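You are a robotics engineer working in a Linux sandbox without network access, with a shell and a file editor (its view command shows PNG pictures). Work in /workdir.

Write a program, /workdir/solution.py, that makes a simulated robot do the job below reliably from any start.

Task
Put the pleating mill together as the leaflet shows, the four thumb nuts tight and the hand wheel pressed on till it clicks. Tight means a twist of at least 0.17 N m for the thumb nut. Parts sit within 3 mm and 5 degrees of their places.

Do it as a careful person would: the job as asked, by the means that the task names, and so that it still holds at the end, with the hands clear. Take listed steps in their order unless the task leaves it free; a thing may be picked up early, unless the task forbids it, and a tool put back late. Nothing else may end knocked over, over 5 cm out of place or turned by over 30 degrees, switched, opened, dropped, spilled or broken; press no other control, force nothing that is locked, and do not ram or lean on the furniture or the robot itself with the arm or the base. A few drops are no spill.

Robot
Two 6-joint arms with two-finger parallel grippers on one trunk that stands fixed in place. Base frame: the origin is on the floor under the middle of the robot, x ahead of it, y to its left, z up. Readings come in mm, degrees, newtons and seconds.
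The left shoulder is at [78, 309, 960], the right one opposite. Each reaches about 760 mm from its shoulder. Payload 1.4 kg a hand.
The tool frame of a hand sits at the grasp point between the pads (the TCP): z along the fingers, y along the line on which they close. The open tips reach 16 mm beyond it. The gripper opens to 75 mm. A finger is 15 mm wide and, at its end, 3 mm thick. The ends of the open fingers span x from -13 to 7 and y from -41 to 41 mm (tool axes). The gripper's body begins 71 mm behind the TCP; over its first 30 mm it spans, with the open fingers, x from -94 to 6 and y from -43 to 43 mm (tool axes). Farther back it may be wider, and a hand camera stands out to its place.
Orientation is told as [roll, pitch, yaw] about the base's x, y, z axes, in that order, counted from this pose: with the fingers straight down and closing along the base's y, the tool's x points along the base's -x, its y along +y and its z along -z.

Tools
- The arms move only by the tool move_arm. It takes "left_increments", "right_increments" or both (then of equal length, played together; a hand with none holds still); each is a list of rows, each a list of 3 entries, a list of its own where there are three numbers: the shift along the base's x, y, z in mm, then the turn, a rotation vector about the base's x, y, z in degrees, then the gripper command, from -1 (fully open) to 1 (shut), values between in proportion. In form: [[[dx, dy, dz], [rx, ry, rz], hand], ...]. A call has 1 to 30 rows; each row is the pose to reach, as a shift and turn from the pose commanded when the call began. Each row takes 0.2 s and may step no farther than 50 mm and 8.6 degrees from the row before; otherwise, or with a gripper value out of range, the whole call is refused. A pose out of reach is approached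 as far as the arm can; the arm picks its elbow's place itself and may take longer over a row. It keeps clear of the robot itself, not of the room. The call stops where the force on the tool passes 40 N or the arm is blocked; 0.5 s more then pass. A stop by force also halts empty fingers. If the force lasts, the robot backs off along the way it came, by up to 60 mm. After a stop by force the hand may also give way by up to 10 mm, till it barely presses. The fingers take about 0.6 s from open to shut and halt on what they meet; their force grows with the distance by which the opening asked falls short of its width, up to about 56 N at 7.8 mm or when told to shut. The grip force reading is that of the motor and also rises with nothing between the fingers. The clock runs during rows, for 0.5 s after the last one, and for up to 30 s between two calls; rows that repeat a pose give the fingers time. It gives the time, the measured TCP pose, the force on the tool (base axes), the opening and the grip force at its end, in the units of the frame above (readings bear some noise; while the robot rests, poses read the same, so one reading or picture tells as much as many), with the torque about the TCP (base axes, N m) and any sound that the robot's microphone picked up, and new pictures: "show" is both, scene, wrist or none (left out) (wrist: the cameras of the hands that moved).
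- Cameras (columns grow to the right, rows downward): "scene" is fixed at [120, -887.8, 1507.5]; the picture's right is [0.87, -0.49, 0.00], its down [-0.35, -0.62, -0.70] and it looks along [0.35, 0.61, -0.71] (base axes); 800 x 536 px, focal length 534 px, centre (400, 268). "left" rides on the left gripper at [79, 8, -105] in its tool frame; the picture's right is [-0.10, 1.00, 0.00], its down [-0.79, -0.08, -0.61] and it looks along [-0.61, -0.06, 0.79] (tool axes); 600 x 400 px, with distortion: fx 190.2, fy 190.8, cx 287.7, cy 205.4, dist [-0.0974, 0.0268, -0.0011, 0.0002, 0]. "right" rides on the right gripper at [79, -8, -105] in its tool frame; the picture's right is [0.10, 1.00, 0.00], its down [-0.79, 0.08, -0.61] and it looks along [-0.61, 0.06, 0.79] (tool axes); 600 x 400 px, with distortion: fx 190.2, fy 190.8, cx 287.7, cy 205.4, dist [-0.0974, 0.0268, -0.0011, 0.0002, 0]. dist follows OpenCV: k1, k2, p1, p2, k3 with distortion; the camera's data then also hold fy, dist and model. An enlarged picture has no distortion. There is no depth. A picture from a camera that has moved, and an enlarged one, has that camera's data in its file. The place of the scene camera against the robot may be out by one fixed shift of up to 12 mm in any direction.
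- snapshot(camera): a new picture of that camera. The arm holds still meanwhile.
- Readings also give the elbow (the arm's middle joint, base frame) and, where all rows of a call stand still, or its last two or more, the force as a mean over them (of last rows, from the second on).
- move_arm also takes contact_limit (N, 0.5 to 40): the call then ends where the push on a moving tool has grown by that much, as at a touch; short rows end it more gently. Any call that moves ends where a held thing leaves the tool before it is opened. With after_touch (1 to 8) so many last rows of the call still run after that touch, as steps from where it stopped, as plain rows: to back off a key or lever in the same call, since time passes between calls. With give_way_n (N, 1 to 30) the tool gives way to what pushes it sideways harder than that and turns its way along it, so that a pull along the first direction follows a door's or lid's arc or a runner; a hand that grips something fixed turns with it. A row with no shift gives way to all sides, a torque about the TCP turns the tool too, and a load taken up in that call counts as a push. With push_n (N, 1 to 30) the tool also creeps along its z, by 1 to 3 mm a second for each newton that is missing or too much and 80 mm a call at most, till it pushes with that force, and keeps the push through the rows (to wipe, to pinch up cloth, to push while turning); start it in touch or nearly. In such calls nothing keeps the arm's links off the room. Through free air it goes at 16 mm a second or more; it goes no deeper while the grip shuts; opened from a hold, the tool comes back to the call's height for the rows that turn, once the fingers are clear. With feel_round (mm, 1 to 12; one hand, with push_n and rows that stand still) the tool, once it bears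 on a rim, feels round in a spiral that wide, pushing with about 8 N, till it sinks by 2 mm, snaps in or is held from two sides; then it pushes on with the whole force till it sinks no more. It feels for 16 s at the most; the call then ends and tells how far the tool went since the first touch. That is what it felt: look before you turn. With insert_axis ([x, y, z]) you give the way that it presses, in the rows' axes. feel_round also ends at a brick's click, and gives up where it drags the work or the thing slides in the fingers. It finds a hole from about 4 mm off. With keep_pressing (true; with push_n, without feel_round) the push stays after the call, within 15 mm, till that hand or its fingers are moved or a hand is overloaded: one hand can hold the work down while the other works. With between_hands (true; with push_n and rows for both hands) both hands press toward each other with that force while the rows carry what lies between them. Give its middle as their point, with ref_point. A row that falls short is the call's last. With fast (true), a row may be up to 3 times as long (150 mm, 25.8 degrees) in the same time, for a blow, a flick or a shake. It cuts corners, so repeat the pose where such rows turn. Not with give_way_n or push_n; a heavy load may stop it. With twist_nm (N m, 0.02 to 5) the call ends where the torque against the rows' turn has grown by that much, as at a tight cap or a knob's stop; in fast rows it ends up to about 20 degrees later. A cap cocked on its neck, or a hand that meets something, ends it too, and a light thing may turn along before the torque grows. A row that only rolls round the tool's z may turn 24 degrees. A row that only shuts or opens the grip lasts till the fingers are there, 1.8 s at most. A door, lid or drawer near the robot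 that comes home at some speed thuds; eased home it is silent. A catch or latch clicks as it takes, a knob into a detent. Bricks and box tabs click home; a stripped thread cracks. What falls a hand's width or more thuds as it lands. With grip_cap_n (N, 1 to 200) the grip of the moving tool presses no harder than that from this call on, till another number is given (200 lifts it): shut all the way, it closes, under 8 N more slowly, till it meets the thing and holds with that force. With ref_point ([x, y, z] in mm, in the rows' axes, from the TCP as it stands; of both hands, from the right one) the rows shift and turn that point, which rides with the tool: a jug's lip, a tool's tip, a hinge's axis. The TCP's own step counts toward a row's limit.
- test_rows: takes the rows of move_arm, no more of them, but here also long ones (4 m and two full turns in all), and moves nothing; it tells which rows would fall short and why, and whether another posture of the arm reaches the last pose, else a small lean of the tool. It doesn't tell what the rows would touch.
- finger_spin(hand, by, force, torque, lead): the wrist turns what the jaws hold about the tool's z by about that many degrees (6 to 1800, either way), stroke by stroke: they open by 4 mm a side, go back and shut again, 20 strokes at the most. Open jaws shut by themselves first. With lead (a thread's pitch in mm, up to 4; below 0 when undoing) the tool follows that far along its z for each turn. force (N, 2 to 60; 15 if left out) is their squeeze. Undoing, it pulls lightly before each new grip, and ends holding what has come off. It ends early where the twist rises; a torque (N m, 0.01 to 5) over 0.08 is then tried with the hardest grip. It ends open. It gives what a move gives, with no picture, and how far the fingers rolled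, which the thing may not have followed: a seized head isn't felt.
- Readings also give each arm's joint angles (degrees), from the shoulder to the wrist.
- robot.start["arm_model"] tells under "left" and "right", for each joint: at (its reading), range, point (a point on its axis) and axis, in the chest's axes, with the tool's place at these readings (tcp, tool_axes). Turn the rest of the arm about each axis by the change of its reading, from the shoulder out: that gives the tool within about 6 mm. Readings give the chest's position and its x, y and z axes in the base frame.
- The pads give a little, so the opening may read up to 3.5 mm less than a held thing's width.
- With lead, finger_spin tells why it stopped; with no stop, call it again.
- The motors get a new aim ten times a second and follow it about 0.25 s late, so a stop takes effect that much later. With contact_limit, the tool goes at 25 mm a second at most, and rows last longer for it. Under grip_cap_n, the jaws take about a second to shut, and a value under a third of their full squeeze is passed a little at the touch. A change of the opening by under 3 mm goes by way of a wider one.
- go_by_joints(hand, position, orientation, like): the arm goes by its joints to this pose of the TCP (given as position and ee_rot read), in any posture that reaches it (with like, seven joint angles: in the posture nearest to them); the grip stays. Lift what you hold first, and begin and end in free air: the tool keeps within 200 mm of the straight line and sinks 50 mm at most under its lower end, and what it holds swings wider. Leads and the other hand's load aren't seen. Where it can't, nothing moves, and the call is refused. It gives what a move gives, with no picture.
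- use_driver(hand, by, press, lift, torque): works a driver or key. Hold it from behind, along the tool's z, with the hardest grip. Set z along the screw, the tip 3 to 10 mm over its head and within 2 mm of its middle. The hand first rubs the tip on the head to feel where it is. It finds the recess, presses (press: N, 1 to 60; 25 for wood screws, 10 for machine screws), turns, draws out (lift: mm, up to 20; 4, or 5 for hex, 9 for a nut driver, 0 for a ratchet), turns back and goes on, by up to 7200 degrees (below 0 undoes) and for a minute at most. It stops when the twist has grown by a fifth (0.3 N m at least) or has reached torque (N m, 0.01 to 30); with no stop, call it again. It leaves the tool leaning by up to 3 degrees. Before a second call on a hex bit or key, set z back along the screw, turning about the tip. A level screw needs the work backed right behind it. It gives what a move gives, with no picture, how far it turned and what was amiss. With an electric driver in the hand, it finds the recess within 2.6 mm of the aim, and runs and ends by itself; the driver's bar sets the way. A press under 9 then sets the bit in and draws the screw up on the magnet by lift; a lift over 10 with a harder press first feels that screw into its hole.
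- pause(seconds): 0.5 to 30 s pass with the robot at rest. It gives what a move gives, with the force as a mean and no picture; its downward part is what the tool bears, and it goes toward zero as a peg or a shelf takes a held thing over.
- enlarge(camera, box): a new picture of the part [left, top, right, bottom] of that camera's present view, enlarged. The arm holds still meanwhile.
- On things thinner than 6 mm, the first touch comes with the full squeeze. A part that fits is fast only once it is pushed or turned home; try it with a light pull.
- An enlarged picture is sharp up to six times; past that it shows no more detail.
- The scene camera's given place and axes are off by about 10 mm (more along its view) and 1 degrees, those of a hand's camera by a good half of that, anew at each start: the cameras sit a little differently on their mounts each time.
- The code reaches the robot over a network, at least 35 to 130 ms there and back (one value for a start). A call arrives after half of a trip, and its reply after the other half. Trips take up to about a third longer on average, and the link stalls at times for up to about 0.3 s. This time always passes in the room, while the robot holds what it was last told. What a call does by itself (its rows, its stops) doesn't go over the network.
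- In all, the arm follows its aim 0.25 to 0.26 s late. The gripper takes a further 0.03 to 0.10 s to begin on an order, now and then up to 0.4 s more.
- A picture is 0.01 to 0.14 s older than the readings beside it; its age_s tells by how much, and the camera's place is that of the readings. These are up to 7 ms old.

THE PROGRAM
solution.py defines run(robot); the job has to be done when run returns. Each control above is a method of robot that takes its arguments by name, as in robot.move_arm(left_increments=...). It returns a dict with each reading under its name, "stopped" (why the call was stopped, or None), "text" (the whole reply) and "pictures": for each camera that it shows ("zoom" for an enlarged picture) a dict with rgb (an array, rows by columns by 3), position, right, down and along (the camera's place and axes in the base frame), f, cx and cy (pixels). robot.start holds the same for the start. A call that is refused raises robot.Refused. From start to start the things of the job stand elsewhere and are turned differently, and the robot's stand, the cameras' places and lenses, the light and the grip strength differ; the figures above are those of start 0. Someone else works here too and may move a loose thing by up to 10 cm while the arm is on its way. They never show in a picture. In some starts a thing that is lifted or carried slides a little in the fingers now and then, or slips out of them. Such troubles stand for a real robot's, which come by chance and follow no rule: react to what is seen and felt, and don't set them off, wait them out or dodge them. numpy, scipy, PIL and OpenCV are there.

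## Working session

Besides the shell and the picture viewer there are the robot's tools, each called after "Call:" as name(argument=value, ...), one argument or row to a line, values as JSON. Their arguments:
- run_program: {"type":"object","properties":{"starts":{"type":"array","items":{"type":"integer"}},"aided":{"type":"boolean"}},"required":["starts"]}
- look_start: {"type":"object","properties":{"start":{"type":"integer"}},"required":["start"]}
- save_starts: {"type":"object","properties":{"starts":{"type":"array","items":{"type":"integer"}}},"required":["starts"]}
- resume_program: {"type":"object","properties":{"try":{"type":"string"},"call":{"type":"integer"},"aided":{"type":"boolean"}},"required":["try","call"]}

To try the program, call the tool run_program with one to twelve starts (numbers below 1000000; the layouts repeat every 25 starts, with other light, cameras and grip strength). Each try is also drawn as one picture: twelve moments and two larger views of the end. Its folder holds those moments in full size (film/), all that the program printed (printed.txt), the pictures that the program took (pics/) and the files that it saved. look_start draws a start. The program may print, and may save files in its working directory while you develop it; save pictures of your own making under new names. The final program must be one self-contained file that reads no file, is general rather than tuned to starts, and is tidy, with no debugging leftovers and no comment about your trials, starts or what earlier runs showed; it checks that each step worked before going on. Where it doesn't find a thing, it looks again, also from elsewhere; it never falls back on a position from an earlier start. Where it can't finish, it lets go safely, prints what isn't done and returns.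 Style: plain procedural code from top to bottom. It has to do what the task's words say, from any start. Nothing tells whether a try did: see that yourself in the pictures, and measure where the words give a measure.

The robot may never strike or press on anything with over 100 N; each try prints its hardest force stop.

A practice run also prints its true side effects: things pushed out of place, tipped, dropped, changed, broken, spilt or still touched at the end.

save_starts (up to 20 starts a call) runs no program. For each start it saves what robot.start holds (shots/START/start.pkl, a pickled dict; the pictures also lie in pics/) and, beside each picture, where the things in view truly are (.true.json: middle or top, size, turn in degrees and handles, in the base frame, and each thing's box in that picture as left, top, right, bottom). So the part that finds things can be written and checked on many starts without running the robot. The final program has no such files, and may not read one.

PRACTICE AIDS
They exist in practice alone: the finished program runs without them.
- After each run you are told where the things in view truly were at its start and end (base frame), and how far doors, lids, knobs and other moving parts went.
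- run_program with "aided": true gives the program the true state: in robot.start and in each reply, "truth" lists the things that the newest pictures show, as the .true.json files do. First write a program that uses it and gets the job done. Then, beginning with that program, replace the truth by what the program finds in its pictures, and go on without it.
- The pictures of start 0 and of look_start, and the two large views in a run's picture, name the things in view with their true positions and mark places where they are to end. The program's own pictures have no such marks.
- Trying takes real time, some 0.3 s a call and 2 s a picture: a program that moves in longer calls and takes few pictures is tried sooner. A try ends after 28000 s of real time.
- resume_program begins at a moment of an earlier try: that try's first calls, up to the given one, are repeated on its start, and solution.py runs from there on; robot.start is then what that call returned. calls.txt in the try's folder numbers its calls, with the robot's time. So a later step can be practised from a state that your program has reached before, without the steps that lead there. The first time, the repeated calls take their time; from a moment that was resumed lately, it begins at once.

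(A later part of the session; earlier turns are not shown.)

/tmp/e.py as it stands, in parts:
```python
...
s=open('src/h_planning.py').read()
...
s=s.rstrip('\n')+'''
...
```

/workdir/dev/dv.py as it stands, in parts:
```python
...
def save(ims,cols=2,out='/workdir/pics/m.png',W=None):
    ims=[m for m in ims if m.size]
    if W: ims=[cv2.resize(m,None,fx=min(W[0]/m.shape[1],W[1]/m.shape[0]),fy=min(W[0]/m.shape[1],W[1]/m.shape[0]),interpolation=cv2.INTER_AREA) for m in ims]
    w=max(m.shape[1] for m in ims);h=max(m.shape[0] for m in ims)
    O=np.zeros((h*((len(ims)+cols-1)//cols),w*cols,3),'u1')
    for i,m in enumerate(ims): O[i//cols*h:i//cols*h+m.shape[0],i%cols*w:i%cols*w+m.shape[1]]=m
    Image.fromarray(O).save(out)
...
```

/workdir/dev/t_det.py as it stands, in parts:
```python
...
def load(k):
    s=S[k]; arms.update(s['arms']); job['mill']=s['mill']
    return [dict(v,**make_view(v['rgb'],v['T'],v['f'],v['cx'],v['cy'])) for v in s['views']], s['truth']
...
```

```bash
cd /workdir; python -c "
from PIL import Image
import glob
fs=sorted(glob.glob('runs/047_*/film/11_*.png'))
print([Image.open(f).size for f in fs][:2]); print(Image.open('runs/047_start350/film.png').size)
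"; ls runs/047_start350/pics | tail -8; ls runs/047_start350/pics | wc -l; grep -n "^def " solution.py | awk -F'[ (]' '{print $1 $2}' | tr '\n' ' '
```

```text
[(640, 400), (640, 400)]
(1280, 1000)
985_zoom.json
985_zoom.png
986_zoom.json
986_zoom.png
993_zoom.json
993_zoom.png
994_zoom.json
994_zoom.png
716
10:defturn 14:defturn_of 18:defrx 22:defry 26:defrz 30:defpose 38:definv 42:defapply 46:defshifted 50:defnudged 55:defoffset 61:defnorm 65:defunit 69:defwrap 73:defyaw_of 77:deflean_of 81:defbox_corners 106:deftool_turn 111:defarm_axis 115:defbearing 120:defchain 136:defjoints_for 154:defbent 158:defshift_of 162:deftrue_pose 167:defmotor_joints 174:defroom_to_move 184:defread_pose 189:defpicture_pose 194:defnote 202:deftool_pose 206:defopening_of 210:defstart_arms 219:defbetween 226:defdistance 230:defeased 235:defstraight 243:defgrip_value 247:defaim_for 258:deffollow 285:defaimed_pose 289:defmove 295:defset_opening 301:defwait 309:defnew_shape 313:defadd_line 322:defring 327:defadd_circle 334:defadd_solid 341:defadd_loop 346:defrectangle 350:defadd_box 359:defadd_rod 368:defjoined 382:defmake_view 387:defproject 392:defin_picture 397:defsample 402:defhidden 423:defoutline 436:defseen_edges 446:defedge_profiles 455:deffind_edges 467:defpixel_rates 475:deffit_shape 506:defedge_support 519:defedge_strength 531:defmatch_poses 549:defgrid 553:defspan 568:defbase_shape 583:defblock_shape 589:defdrilled_shape 597:defcheek_shape 614:defroller_shape 624:defrounded 630:deftray_shape 643:defplate_shape 649:defspring_shape 657:defnut_shape 666:defwheel_shape 673:defrack_shape 692:deffinger_outline 703:deffinger_shape 716:defpalm_shape 746:deffinger_things 752:defcamera_mount 757:defrefresh 764:defenlarged 773:defsteady_view 781:deflook 794:deflook_wide 800:defcolour_mask 820:defmask_view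 826:defpeaks_on_plane 841:defbest_match 854:deffit_camera_mount 867:deffind_base 886:defred_places 890:defcalibrate 912:defnote_sighting 917:defviewpoints 927:defcalibrate_arm 975:defup_of 980:defrest_pose 987:defsettled 993:defsolids 997:defcorners_of 1001:defthings_of 1005:defothers_than 1009:defmissing_kinds 1013:defsilhouette 1023:defpixels_per_mm 1027:defbusy_mask 1032:deflikeness 1044:defhole_factor 1054:defshare_in_sight 1059:defspread_on_table 1065:defscore_of 1072:defsearch 1084:defsearch_near 1088:defplaces_of 1104:defstray_edges 1113:defsearch_rests 1123:defsearch_leaning 1137:deftry_leaning 1150:deflook_at 1155:defreaches_into 1159:defis_taken 1168:defadd_thing 1176:defconfirm 1189:deftake_doubtful 1196:deffind_in_view 1206:defsurvey 1230:defsurface_points 1241:defhand_points 1253:defload_points 1262:defheight_maps 1273:deftable_map 1280:deftable_under 1285:defheadroom 1299:defraised 1307:defswing 1315:deftravel 1340:defpark 1376:defpenetrates 1386:defbox_grasps 1405:defgrasps_of 1428:deftilt_of 1432:defreach_costs 1442:defcrowding_costs 1455:defbest_grasp 1482:defcheapest 1486:defpick_site 1492:defruns_back 1497:defseat_site 1519:deffree_places 1534:deftable_site 1542:defstage_site 1560:defaskew_site 1574:defgrasps_between 1580:defrelay_plan 1598:defbest_relay 1611:defrighting_plans 1621:defseating_plan 1628:defplan_step 1647:defpush_plan 1670:defrake_plans 1688:defrake_plan 1692:defearly_plan 1714:defmiss_of 1723:defcome_down 1740:defsink 1746:deflet_arm_rest 1751:defforget 1756:defrecheck 1769:defis_clear 1773:defway_out 1778:defis_holding 1783:defheld_solid 1788:defheld_pose 1803:deffit_held 1819:deflook_at_held 1823:defpick 1871:deflet_go 1882:defput_down 1897:defset_aside 1921:defhover 1929:defpush 1939:defrake 1950:defmill_parts 1954:deffit_mill 1967:deflook_at_mill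 1971:defsight 1979:defapproach 1987:defplace_for 1997:defline_up 2012:deflower 2023:defrock_down 2035:defthread_on 2065:deflay_in 2083:defplace_in_mill 2102:defhoming_plan 2113:defseat_tray 2133:definsert 2155:defcount_as_placed 2175:defstroke_of 2184:defswing_round 2192:defstart_nut 2220:defscrew_down 2260:defput_nut_on 2276:defpush_wheel 2283:defpress_wheel_on 2324:deflook_at_fingers 2329:deffind_mill 2343:defget_ready 2364:deffind_again 2372:defmount 2383:defcarry_out 2402:defbring_out 2415:defdo_step 2433:defassemble 2442:defrun 
```

View /workdir/runs/047_start359/film.png

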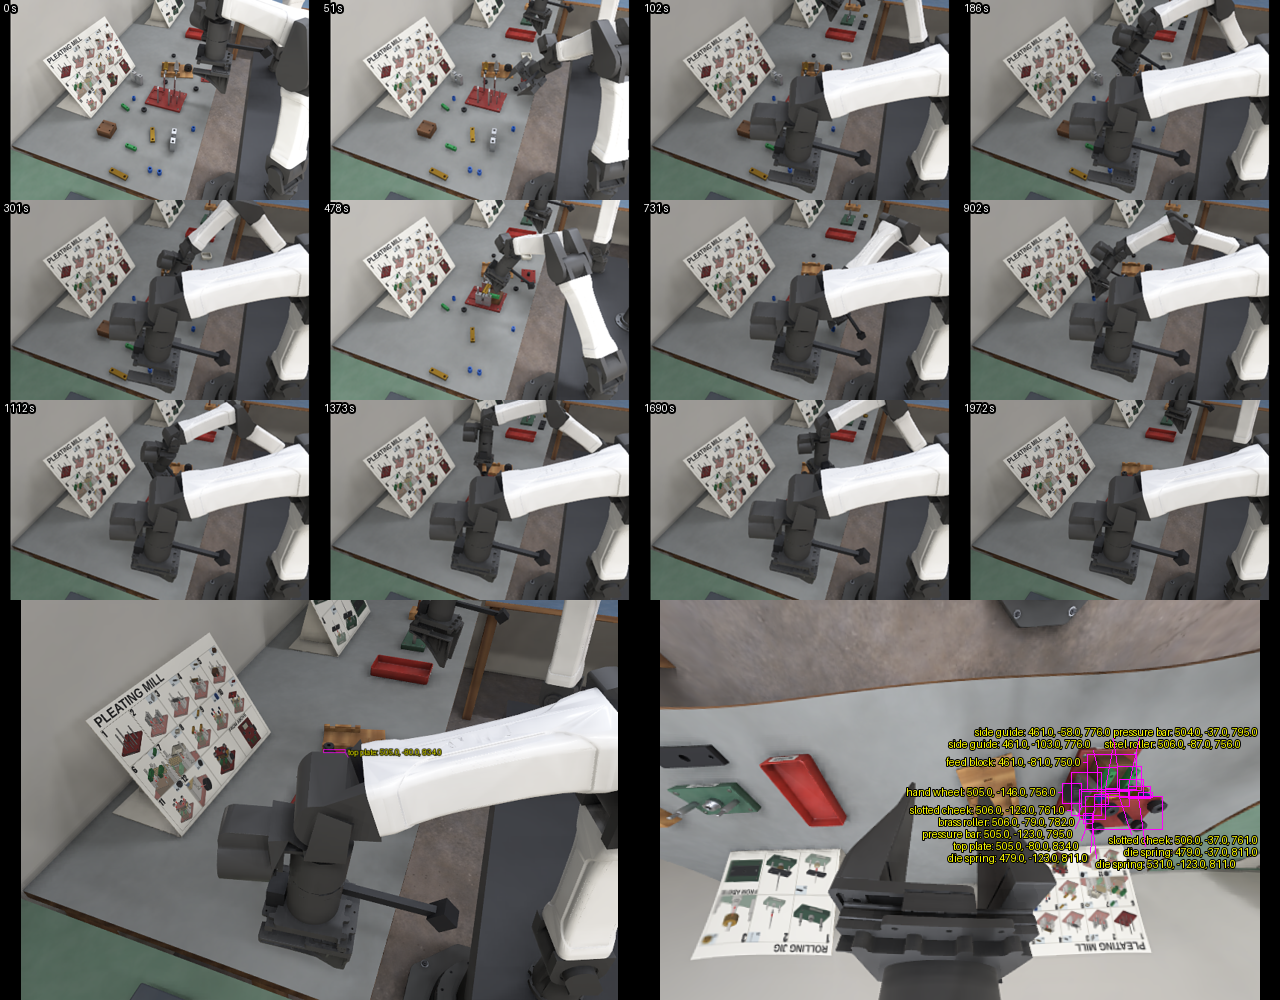

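```bash
cd /workdir; python -c "
from PIL import Image, ImageDraw
import glob,os
ds=sorted(glob.glob('runs/047_*'))
W,H=400,400
M=Image.new('RGB',(W*4,H*3))
for i,d in enumerate(ds):
    fs=sorted(glob.glob(d+'/pics/*_zoom.png'),key=lambda f:int(os.path.basename(f).split('_')[0]))
    im=Image.open(fs[-1]).convert('RGB'); im.thumbnail((W,H))
    ImageDraw.Draw(im).text((4,4),d[-3:]+' '+os.path.basename(fs[-1]),fill=(255,255,0))
    M.paste(im,((i%4)*W,(i//4)*H))
M.save('end047_last.png')
"; sed -n 2175,2325p solution.py
```

```text
def stroke_of(hand, nut, grasp):
    """The longest stroke that the hand can make round the nut: the grasp in its middle, and how far it goes to either side."""
    tools = np.array([nut @ pose(R=rz(yaw)) @ grasp for yaw in range(0, 360, 4)])
    clear = headroom(tools - pose([0, 0, NUT_TRAVEL]) + np.eye(4), hand_points(hand, NUT_OPENING), height_maps(others_than()))[0] > -2
    strokes = runs_back(clear & (room_to_move(hand, tools) > STROKE_ROOM))
    half = 2.0 * (strokes.max() - 1)
    return pose(R=rz(4 * strokes.argmax() - half)) @ grasp, half


def swing_round(hand, nut, grasp, yaw, pace=7.8, sink=0, **options):
    """Swings the hand round the nut's axis till the grasp is turned by yaw."""
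    start = yaw_of(aimed_pose(hand) @ inv(grasp))
    path = [shifted(nut, [0, 0, -sink]) @ pose(R=rz(start + (yaw - start) * share)) @ grasp
            for share in eased(int(abs(yaw - start) / pace) + 1, 3 if pace < 8 else 4)]
    return follow(hand, path, fast=pace > 8, **options)


def start_nut(hand, seat):
    """Sets the held nut on the tip of its post and gives it a first stroke. Gives the mill's pose as it appears, or None.

    Depth shows poorly in a picture: the nut is on the post if it has sunk and lies on the same ray, or comes to rest near that ray twice."""
    held, tip, rests = arms[hand]['held'], shifted(seat, [0, 0, NUT_TRAVEL]), [np.zeros(3)]
    mill = approach(hand, shifted(tip, [0, 0, 12]))
    ray = unit((inv(held['grip']) @ camera_mount(hand))[:3, 3])
    for attempt, aim in enumerate(NUT_AIMS):
        above = shifted(tip, rz(np.degrees(np.arctan2(ray[1], ray[0]))) @ [*aim, 5])
        mill = None if mill is None or place_for(hand, tip) is None else line_up(hand, above, mill)
        if mill is None:
            return None
        lower(hand, mill @ tip, -4.5, 2.2)
        mill = sight(hand, mill)
        if mill is None:
            return None
        miss = offset(mill @ tip, tool_pose(hand) @ held['grip'])
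        aside = norm(np.cross(miss[:3] - rests, ray))
        rests.append(miss[:3])
        if aside[0] < (1.9 if aside.min() < 0.6 else 1.35) and miss[2] < 1.6 + 0.2 * attempt and norm(miss[:3]) < 4 and norm(miss[3:5]) < 4:
            nut = pose((mill @ tip)[:3, 3])
            grasp, half = stroke_of(hand, nut, inv(nut) @ mill @ tip @ inv(held['grip']))
            swing_round(hand, nut, grasp, -half, sink=5, trust=0)
            follow(hand, [nut @ pose(R=rz(-half)) @ grasp] * 2)
            return mill
    return None


def screw_down(hand, thing, seat, grasp, mill):
    """Turns the nut stroke by stroke till it is down and, gripped anew, stands up to twice the twist that counts as tight."""
    nut, height, unseen, firm = pose((mill @ seat)[:3, 3]), NUT_TRAVEL, 0, False
    grasp, half = stroke_of(hand, shifted(nut, [0, 0, height]), grasp)
    advance = NUT_PITCH * half / 180
    for stroke in range(int((NUT_TRAVEL + 4) / max(advance, 0.15))):
        set_opening(hand, NUT_OPENING)
        arms[hand]['told'] = None
        swing_round(hand, shifted(nut, [0, 0, height + 2]), grasp, half, 15, trust=0)
        if distance(aimed_pose(hand), tool_pose(hand))[0] > 12:
            swing_round(hand, shifted(nut, [0, 0, height + 4]), grasp, -half, trust=0)
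            swing_round(hand, shifted(nut, [0, 0, height + 8]), grasp, half, trust=0)
        arms[hand]['told'] = None
        if stroke < 2 or stroke % 4 == 1 or unseen or firm:
            mill, miss, share = place_in_mill(hand, thing, mill)
            unseen = (unseen + 1) * (share < 0.18)
            nut, height = pose((mill @ seat)[:3, 3]), height if unseen else miss[2]
        if unseen > 2:
            return False
        place = shifted(nut, [0, 0, height]) @ pose(R=rz(half)) @ grasp
        if distance(place, tool_pose(hand))[0] > 9:
            move(hand, [raised(hand, tool_pose(hand), 25)], 9)
            wait(0.7)
            come_down(hand, shifted(place, 14 * way_out(place)), 2)
            move(hand, [place], 6)
        follow(hand, [place] * 2, trust=0)
        set_opening(hand, 12)
        if opening_of(hand) < 17:
            unseen = max(unseen, 1)
            continue
        pace = 3 if firm else 7.8 if stroke < 2 or height < advance + 0.5 else 15
        stopped = swing_round(hand, shifted(nut, [0, 0, height]), grasp, -half, pace, sink=2, trust=0, twist_nm=2 * TIGHT)
        turned = half - yaw_of(tool_pose(hand) @ inv(grasp))
        height -= NUT_PITCH * turned / 360
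        if firm and stopped and turned < 20 and height < 3.5:
            return True
        firm = bool(stopped)
    return False


def put_nut_on(hand, seat, grasp):
    """Starts the held nut on its post and screws it down."""
    thing = arms[hand]['held']
    mill = start_nut(hand, seat)
    if mill is None:
        return False
    arms[hand]['held'] = None
    tight = screw_down(hand, thing, seat, grasp, mill)
    let_go(hand, NUT_OPENING, 'loose')
    _, miss, share = place_in_mill(hand, thing, mill)
    thing.update(T=job['mill'] @ shifted(seat, [0, 0, miss[2]]), state='placed' if tight or miss[2] < NUT_TRAVEL - 1 else 'loose')
    if not tight and share < 0.18:
        forget(thing)
    return tight


def push_wheel(hand, wheel, force, lean):
    """Pushes the held wheel along its axis while leaning it a little."""
    grip = arms[hand]['held']['grip']
    if follow(hand, [pose(wheel[:3, 3], turn(lean) @ wheel[:3, :3]) @ inv(grip)] * 3, trust=0, load=(-force * wheel[:3, 1], grip[:3, 3])):
        arms[hand]['load'] = NO_LOAD


def press_wheel_on(hand, seat):
    """Slides the held wheel onto the stub and presses, harder and then rocking it, till it clicks."""
    held, entry, out = arms[hand]['held'], ENTRIES['hand wheel'][0], -job['mill'][:3, 1]
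    mill = approach(hand, shifted(seat, [0, -entry - 12, 7]))
    for x, z in WHEEL_AIMS:
        mill = None if mill is None or place_for(hand, seat) is None else line_up(hand, shifted(seat, [x, -entry - 4, z]), mill, out)
        if mill is None:
            break
        move(hand, [shifted(aimed_pose(hand), -out * (entry + 4))], 2.2, trust=0)
        mill = sight(hand, mill)
        if mill is None:
            break
        miss = offset(mill @ seat, tool_pose(hand) @ held['grip'])
        if miss[1] < 0.8 - entry or norm(miss[::2]) > 3:
            continue
        wheel, job['heard'] = shifted(tool_pose(hand) @ held['grip'], out * miss[1]), ''
        leans = [angle * np.array(axis) for angle in (3, 6) for axis in ([1, 0, 0], [0, 0, 1], [-1, 0, 0], [0, 0, -1])]
        for force, lean in [(force, np.zeros(3)) for force in (3, 5, 7, 9)] + [(force, lean) for force in (9, 12) for lean in leans]:
            push_wheel(hand, wheel, force, lean)
            clicked = 'snap' in job['heard'] or 'click' in job['heard']
            if clicked:
                break
        push_wheel(hand, wheel, norm(arms[hand]['load'][0]) / 2, np.zeros(3))
        push_wheel(hand, wheel, 0, np.zeros(3))
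        if clicked:
            let_go(hand, held['opening'], 'held')
            held.update(T=job['mill'] @ seat, state='placed')
            return 'pop' not in job['heard']
    move(hand, [shifted(tool_pose(hand), out * (entry + 8))], 4)
    return False


# ---------------------------------------------------------------- the job

STEPS = ([('cheek', (0, y, 0)) for y in (43, -43)] + [('steel roller', (0, 0, 24)), ('brass roller', (0, 0, 49.8)), ('feed block', (-44, 0, 0))]
         + [('side guide', (-44, y, 36)) for y in (23, -23)] + [('tray', (47.4, 0, 0))] + [('pressure bar', (0, y, 58)) for y in (43, -43)]
         + [('spring', (x, y, 70)) for x, y in POSTS] + [('top plate', (0, 0, 90))] + [('thumb nut', (x, y, 94.4)) for x, y in POSTS]
         + [('hand wheel', (0, -66, 23.7))])
MILL_SURVEY = [(420, -110, 15), (450, -200, 20), (420, -20, 20), (470, -110, 25), (380, -160, 8), (450, -300, 20)]


def look_at_fingers(hand):
    lens = arms[hand]['lens']
```

View /workdir/end047_last.png

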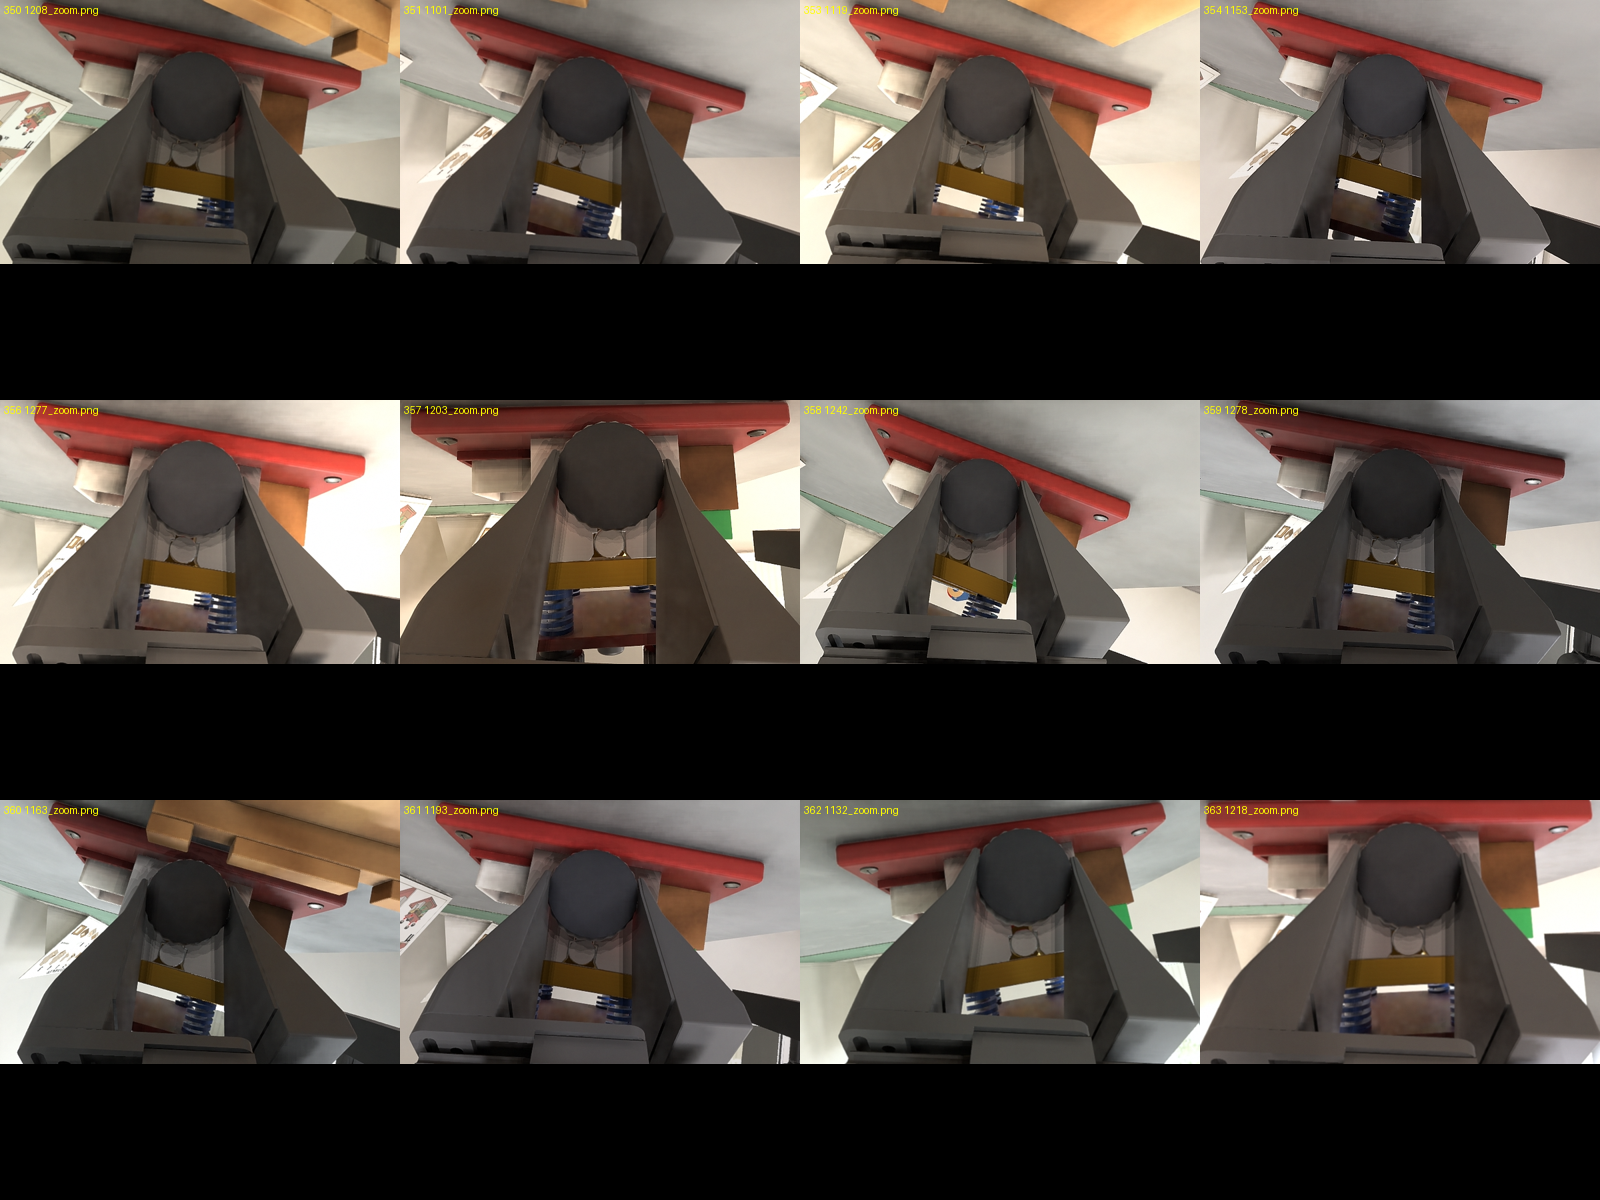

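```bash
cd /workdir; cat runs/047_start350/pics/1208_zoom.json; echo; cat > end047.py <<'E'
from PIL import Image, ImageDraw
import glob,os,json,numpy as np
ds=sorted(glob.glob('runs/047_*'))
W,H=400,330
M=Image.new('RGB',(W*4,H*3))
for i,d in enumerate(ds):
    fs=sorted(glob.glob(d+'/pics/*_zoom.json'),key=lambda f:int(os.path.basename(f).split('_')[0]))
    js=[json.load(open(f)) for f in fs]
    P=np.array([j['position'] for j in js]); A=np.array([j['along'] for j in js])
    best=None
    for k in range(len(fs)-1,len(fs)-45,-1):
        if P[k,2]>915 and A[k,2]<-0.6:
            im=np.array(Image.open(fs[k][:-4]+'png').convert('RGB')).astype(int)
            red=((im[...,0]>im[...,1]*1.6)&(im[...,0]>70)).mean()
            if red>0.05: best=k;break
    im=Image.open(fs[best][:-4]+'png').convert('RGB'); im.thumbnail((W,H))
    ImageDraw.Draw(im).text((4,4),d[-3:]+' '+os.path.basename(fs[best])+' -%d'%(len(fs)-best),fill=(255,255,0))
    M.paste(im,((i%4)*W,(i//4)*H))
M.save('end047_nuts.png')
E
python end047.py
```

```text
{"position": [555.2, -387.7, 779.5], "right": [-0.9967, -0.0225, -0.0776], "down": [-0.0798, 0.1283, 0.9885], "along": [-0.0123, 0.9915, -0.1297], "f": 443.5, "cx": 311.1, "cy": 184.2, "age_s": 0.03}Traceback (most recent call last):
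  File "/workdir/end047.py", line 16, in <module>
    im=Image.open(fs[best][:-4]+'png').convert('RGB'); im.thumbnail((W,H))
                  ~~^^^^^^
TypeError: list indices must be integers or slices, not NoneType
```

View /workdir/end047_nuts.png

```text
The path /workdir/end047_nuts.png does not exist. Please provide a valid path.
```

```bash
cd /workdir; python - <<'E'
import glob,os,json,numpy as np
from PIL import Image
d='runs/047_start350'
fs=sorted(glob.glob(d+'/pics/*_zoom.json'),key=lambda f:int(os.path.basename(f).split('_')[0]))
for f in fs[-30:]:
    j=json.load(open(f)); im=np.array(Image.open(f[:-4]+'png').convert('RGB')).astype(int)
    print(os.path.basename(f),j['position'],j['along'],j['f'],round(((im[...,0]>im[...,1]*1.6)&(im[...,0]>70)).mean(),3))
E
```

```text
1088_zoom.json [596.7, -378.4, 770.2] [0.9926, 0.0322, -0.1175] 1108.7 0.0
1091_zoom.json [314.0, 7.0, 778.0] [0.7194, -0.6917, -0.0637] 1110.7 0.14
1097_zoom.json [349.0, -21.3, 877.6] [0.5205, -0.5444, -0.6578] 413.4 0.01
1099_zoom.json [353.4, -26.9, 841.8] [0.5283, -0.5332, -0.6608] 743.6 0.001
1104_zoom.json [353.6, -26.0, 854.0] [0.5196, -0.5364, -0.6651] 890.2 0.025
1107_zoom.json [497.7, -325.5, 945.0] [0.2239, 0.7595, -0.6107] 1123.3 0.334
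1108_zoom.json [497.7, -325.5, 945.0] [0.2239, 0.7595, -0.6107] 446.1 0.161
1110_zoom.json [496.3, -324.9, 935.3] [0.239, 0.7572, -0.6078] 1108.7 0.306
1111_zoom.json [496.3, -324.9, 935.3] [0.239, 0.7572, -0.6078] 441.2 0.158
1114_zoom.json [496.9, -326.2, 932.2] [0.2342, 0.7541, -0.6136] 1123.3 0.307
1115_zoom.json [496.9, -326.2, 932.2] [0.2342, 0.7541, -0.6136] 438.8 0.153
1121_zoom.json [553.2, -324.7, 937.1] [-0.2049, 0.7358, -0.6455] 790.5 0.226
1122_zoom.json [553.2, -324.7, 937.1] [-0.2049, 0.7358, -0.6455] 404.4 0.146
1129_zoom.json [554.0, -321.5, 938.4] [-0.2129, 0.7336, -0.6454] 789.5 0.231
1130_zoom.json [554.0, -321.5, 938.4] [-0.2129, 0.7336, -0.6454] 399.3 0.15
1153_zoom.json [552.7, -321.5, 932.8] [-0.2075, 0.7318, -0.6491] 774.6 0.223
1154_zoom.json [552.7, -321.5, 932.8] [-0.2075, 0.7318, -0.6491] 392.7 0.146
1176_zoom.json [557.0, -322.7, 933.5] [-0.2236, 0.739, -0.6356] 791.5 0.206
1177_zoom.json [557.0, -322.7, 933.5] [-0.2236, 0.739, -0.6356] 392.5 0.143
1185_zoom.json [545.3, -325.8, 966.4] [-0.1428, 0.7526, -0.6428] 855.5 0.275
1186_zoom.json [545.3, -325.8, 966.5] [-0.1428, 0.7526, -0.6428] 456.3 0.169
1188_zoom.json [392.4, -451.0, 823.9] [0.3601, 0.9219, -0.1428] 390.7 0.028
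1190_zoom.json [394.4, -452.4, 801.4] [0.3335, 0.9325, -0.1387] 707.6 0.058
1196_zoom.json [396.1, -453.0, 797.2] [0.3269, 0.9352, -0.1361] 878.7 0.044
1199_zoom.json [554.5, -412.3, 789.8] [-0.0143, 0.9905, -0.1372] 765.8 0.17
1200_zoom.json [554.5, -412.3, 789.8] [-0.0143, 0.9905, -0.1372] 512.3 0.097
1202_zoom.json [554.7, -403.3, 779.1] [-0.009, 0.9911, -0.1332] 765.8 0.152
1203_zoom.json [554.7, -403.5, 779.3] [-0.0089, 0.9911, -0.1333] 489.0 0.074
1207_zoom.json [555.2, -387.7, 779.5] [-0.0122, 0.9915, -0.1297] 765.8 0.224
1208_zoom.json [555.2, -387.7, 779.5] [-0.0123, 0.9915, -0.1297] 443.5 0.092
```

```bash
cd /workdir; sed -i 's/A\[k,2\]<-0.6/A[k,2]<-0.4/; s/red>0.05/red>0.02/' end047.py; python end047.py
```

```text
(no output)
```

View /workdir/end047_nuts.png

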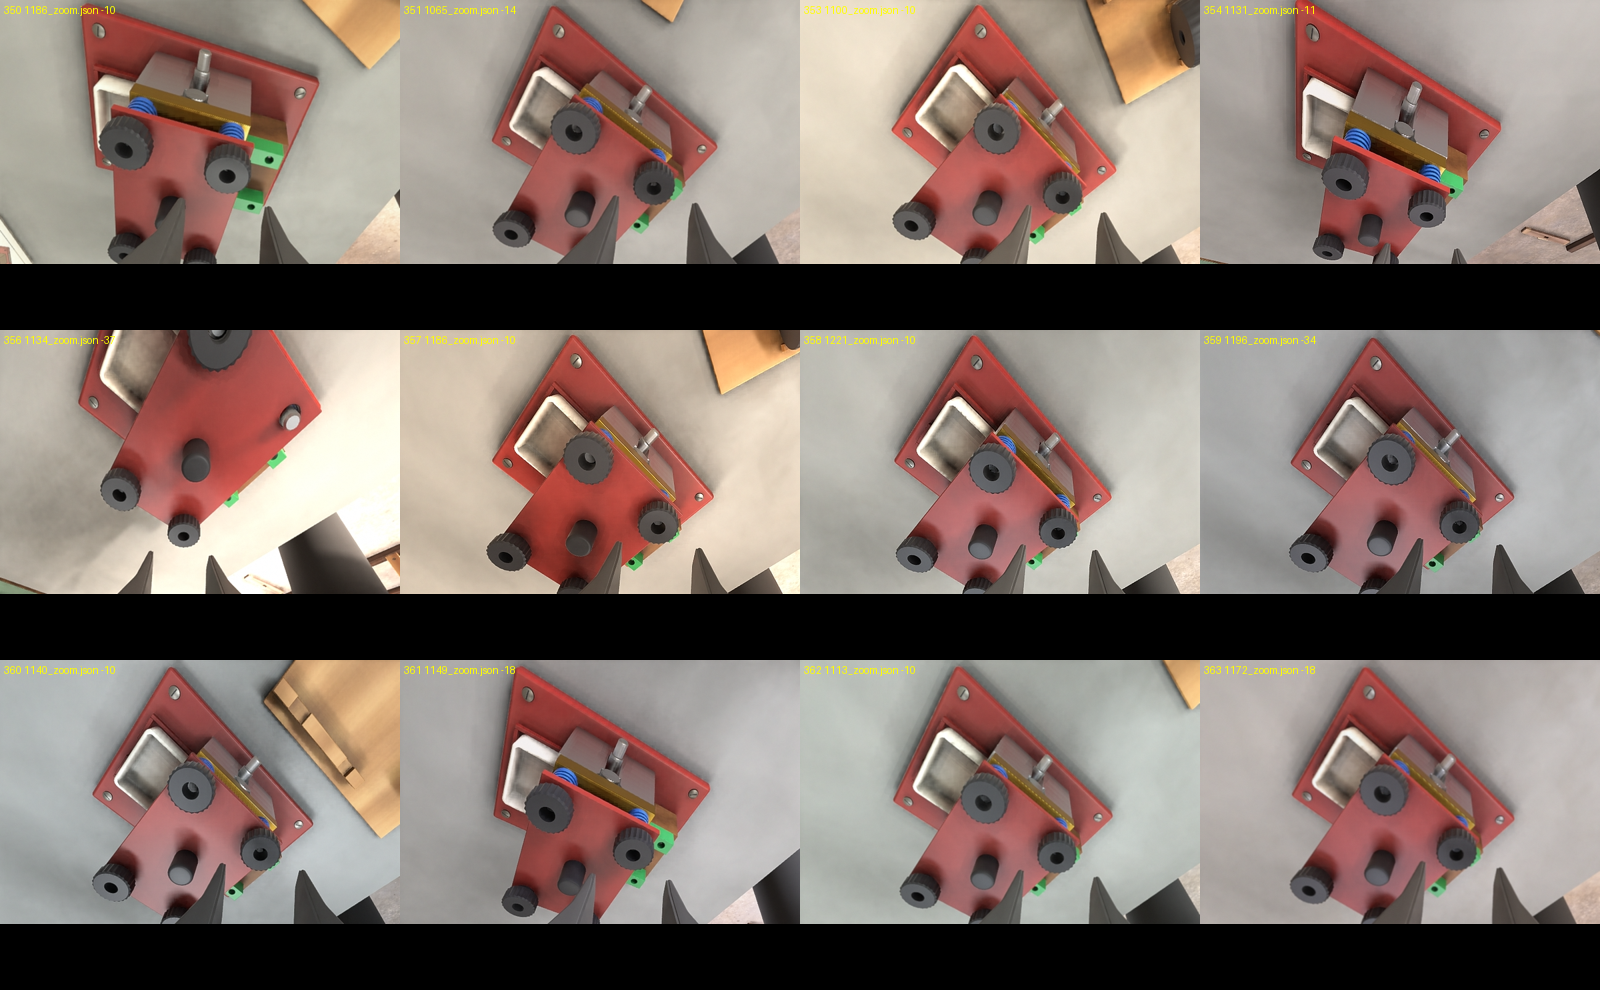

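```bash
cd /workdir; cat > tail047.py <<'E'
from PIL import Image, ImageDraw
import glob,os,sys
d='runs/047_start'+sys.argv[1]; n=int(sys.argv[2])
fs=sorted(glob.glob(d+'/pics/*_zoom.png'),key=lambda f:int(os.path.basename(f).split('_')[0]))[-n:]
W,H=260,175
M=Image.new('RGB',(W*6,H*((n+5)//6)))
for i,f in enumerate(fs):
    im=Image.open(f).convert('RGB'); im.thumbnail((W,H))
    ImageDraw.Draw(im).text((4,4),os.path.basename(f)[:-9],fill=(255,255,0))
    M.paste(im,((i%6)*W,(i//6)*H))
M.save('tail047_%s.png'%sys.argv[1])
E
python tail047.py 356 36; python tail047.py 359 36
```

```text
(no output)
```

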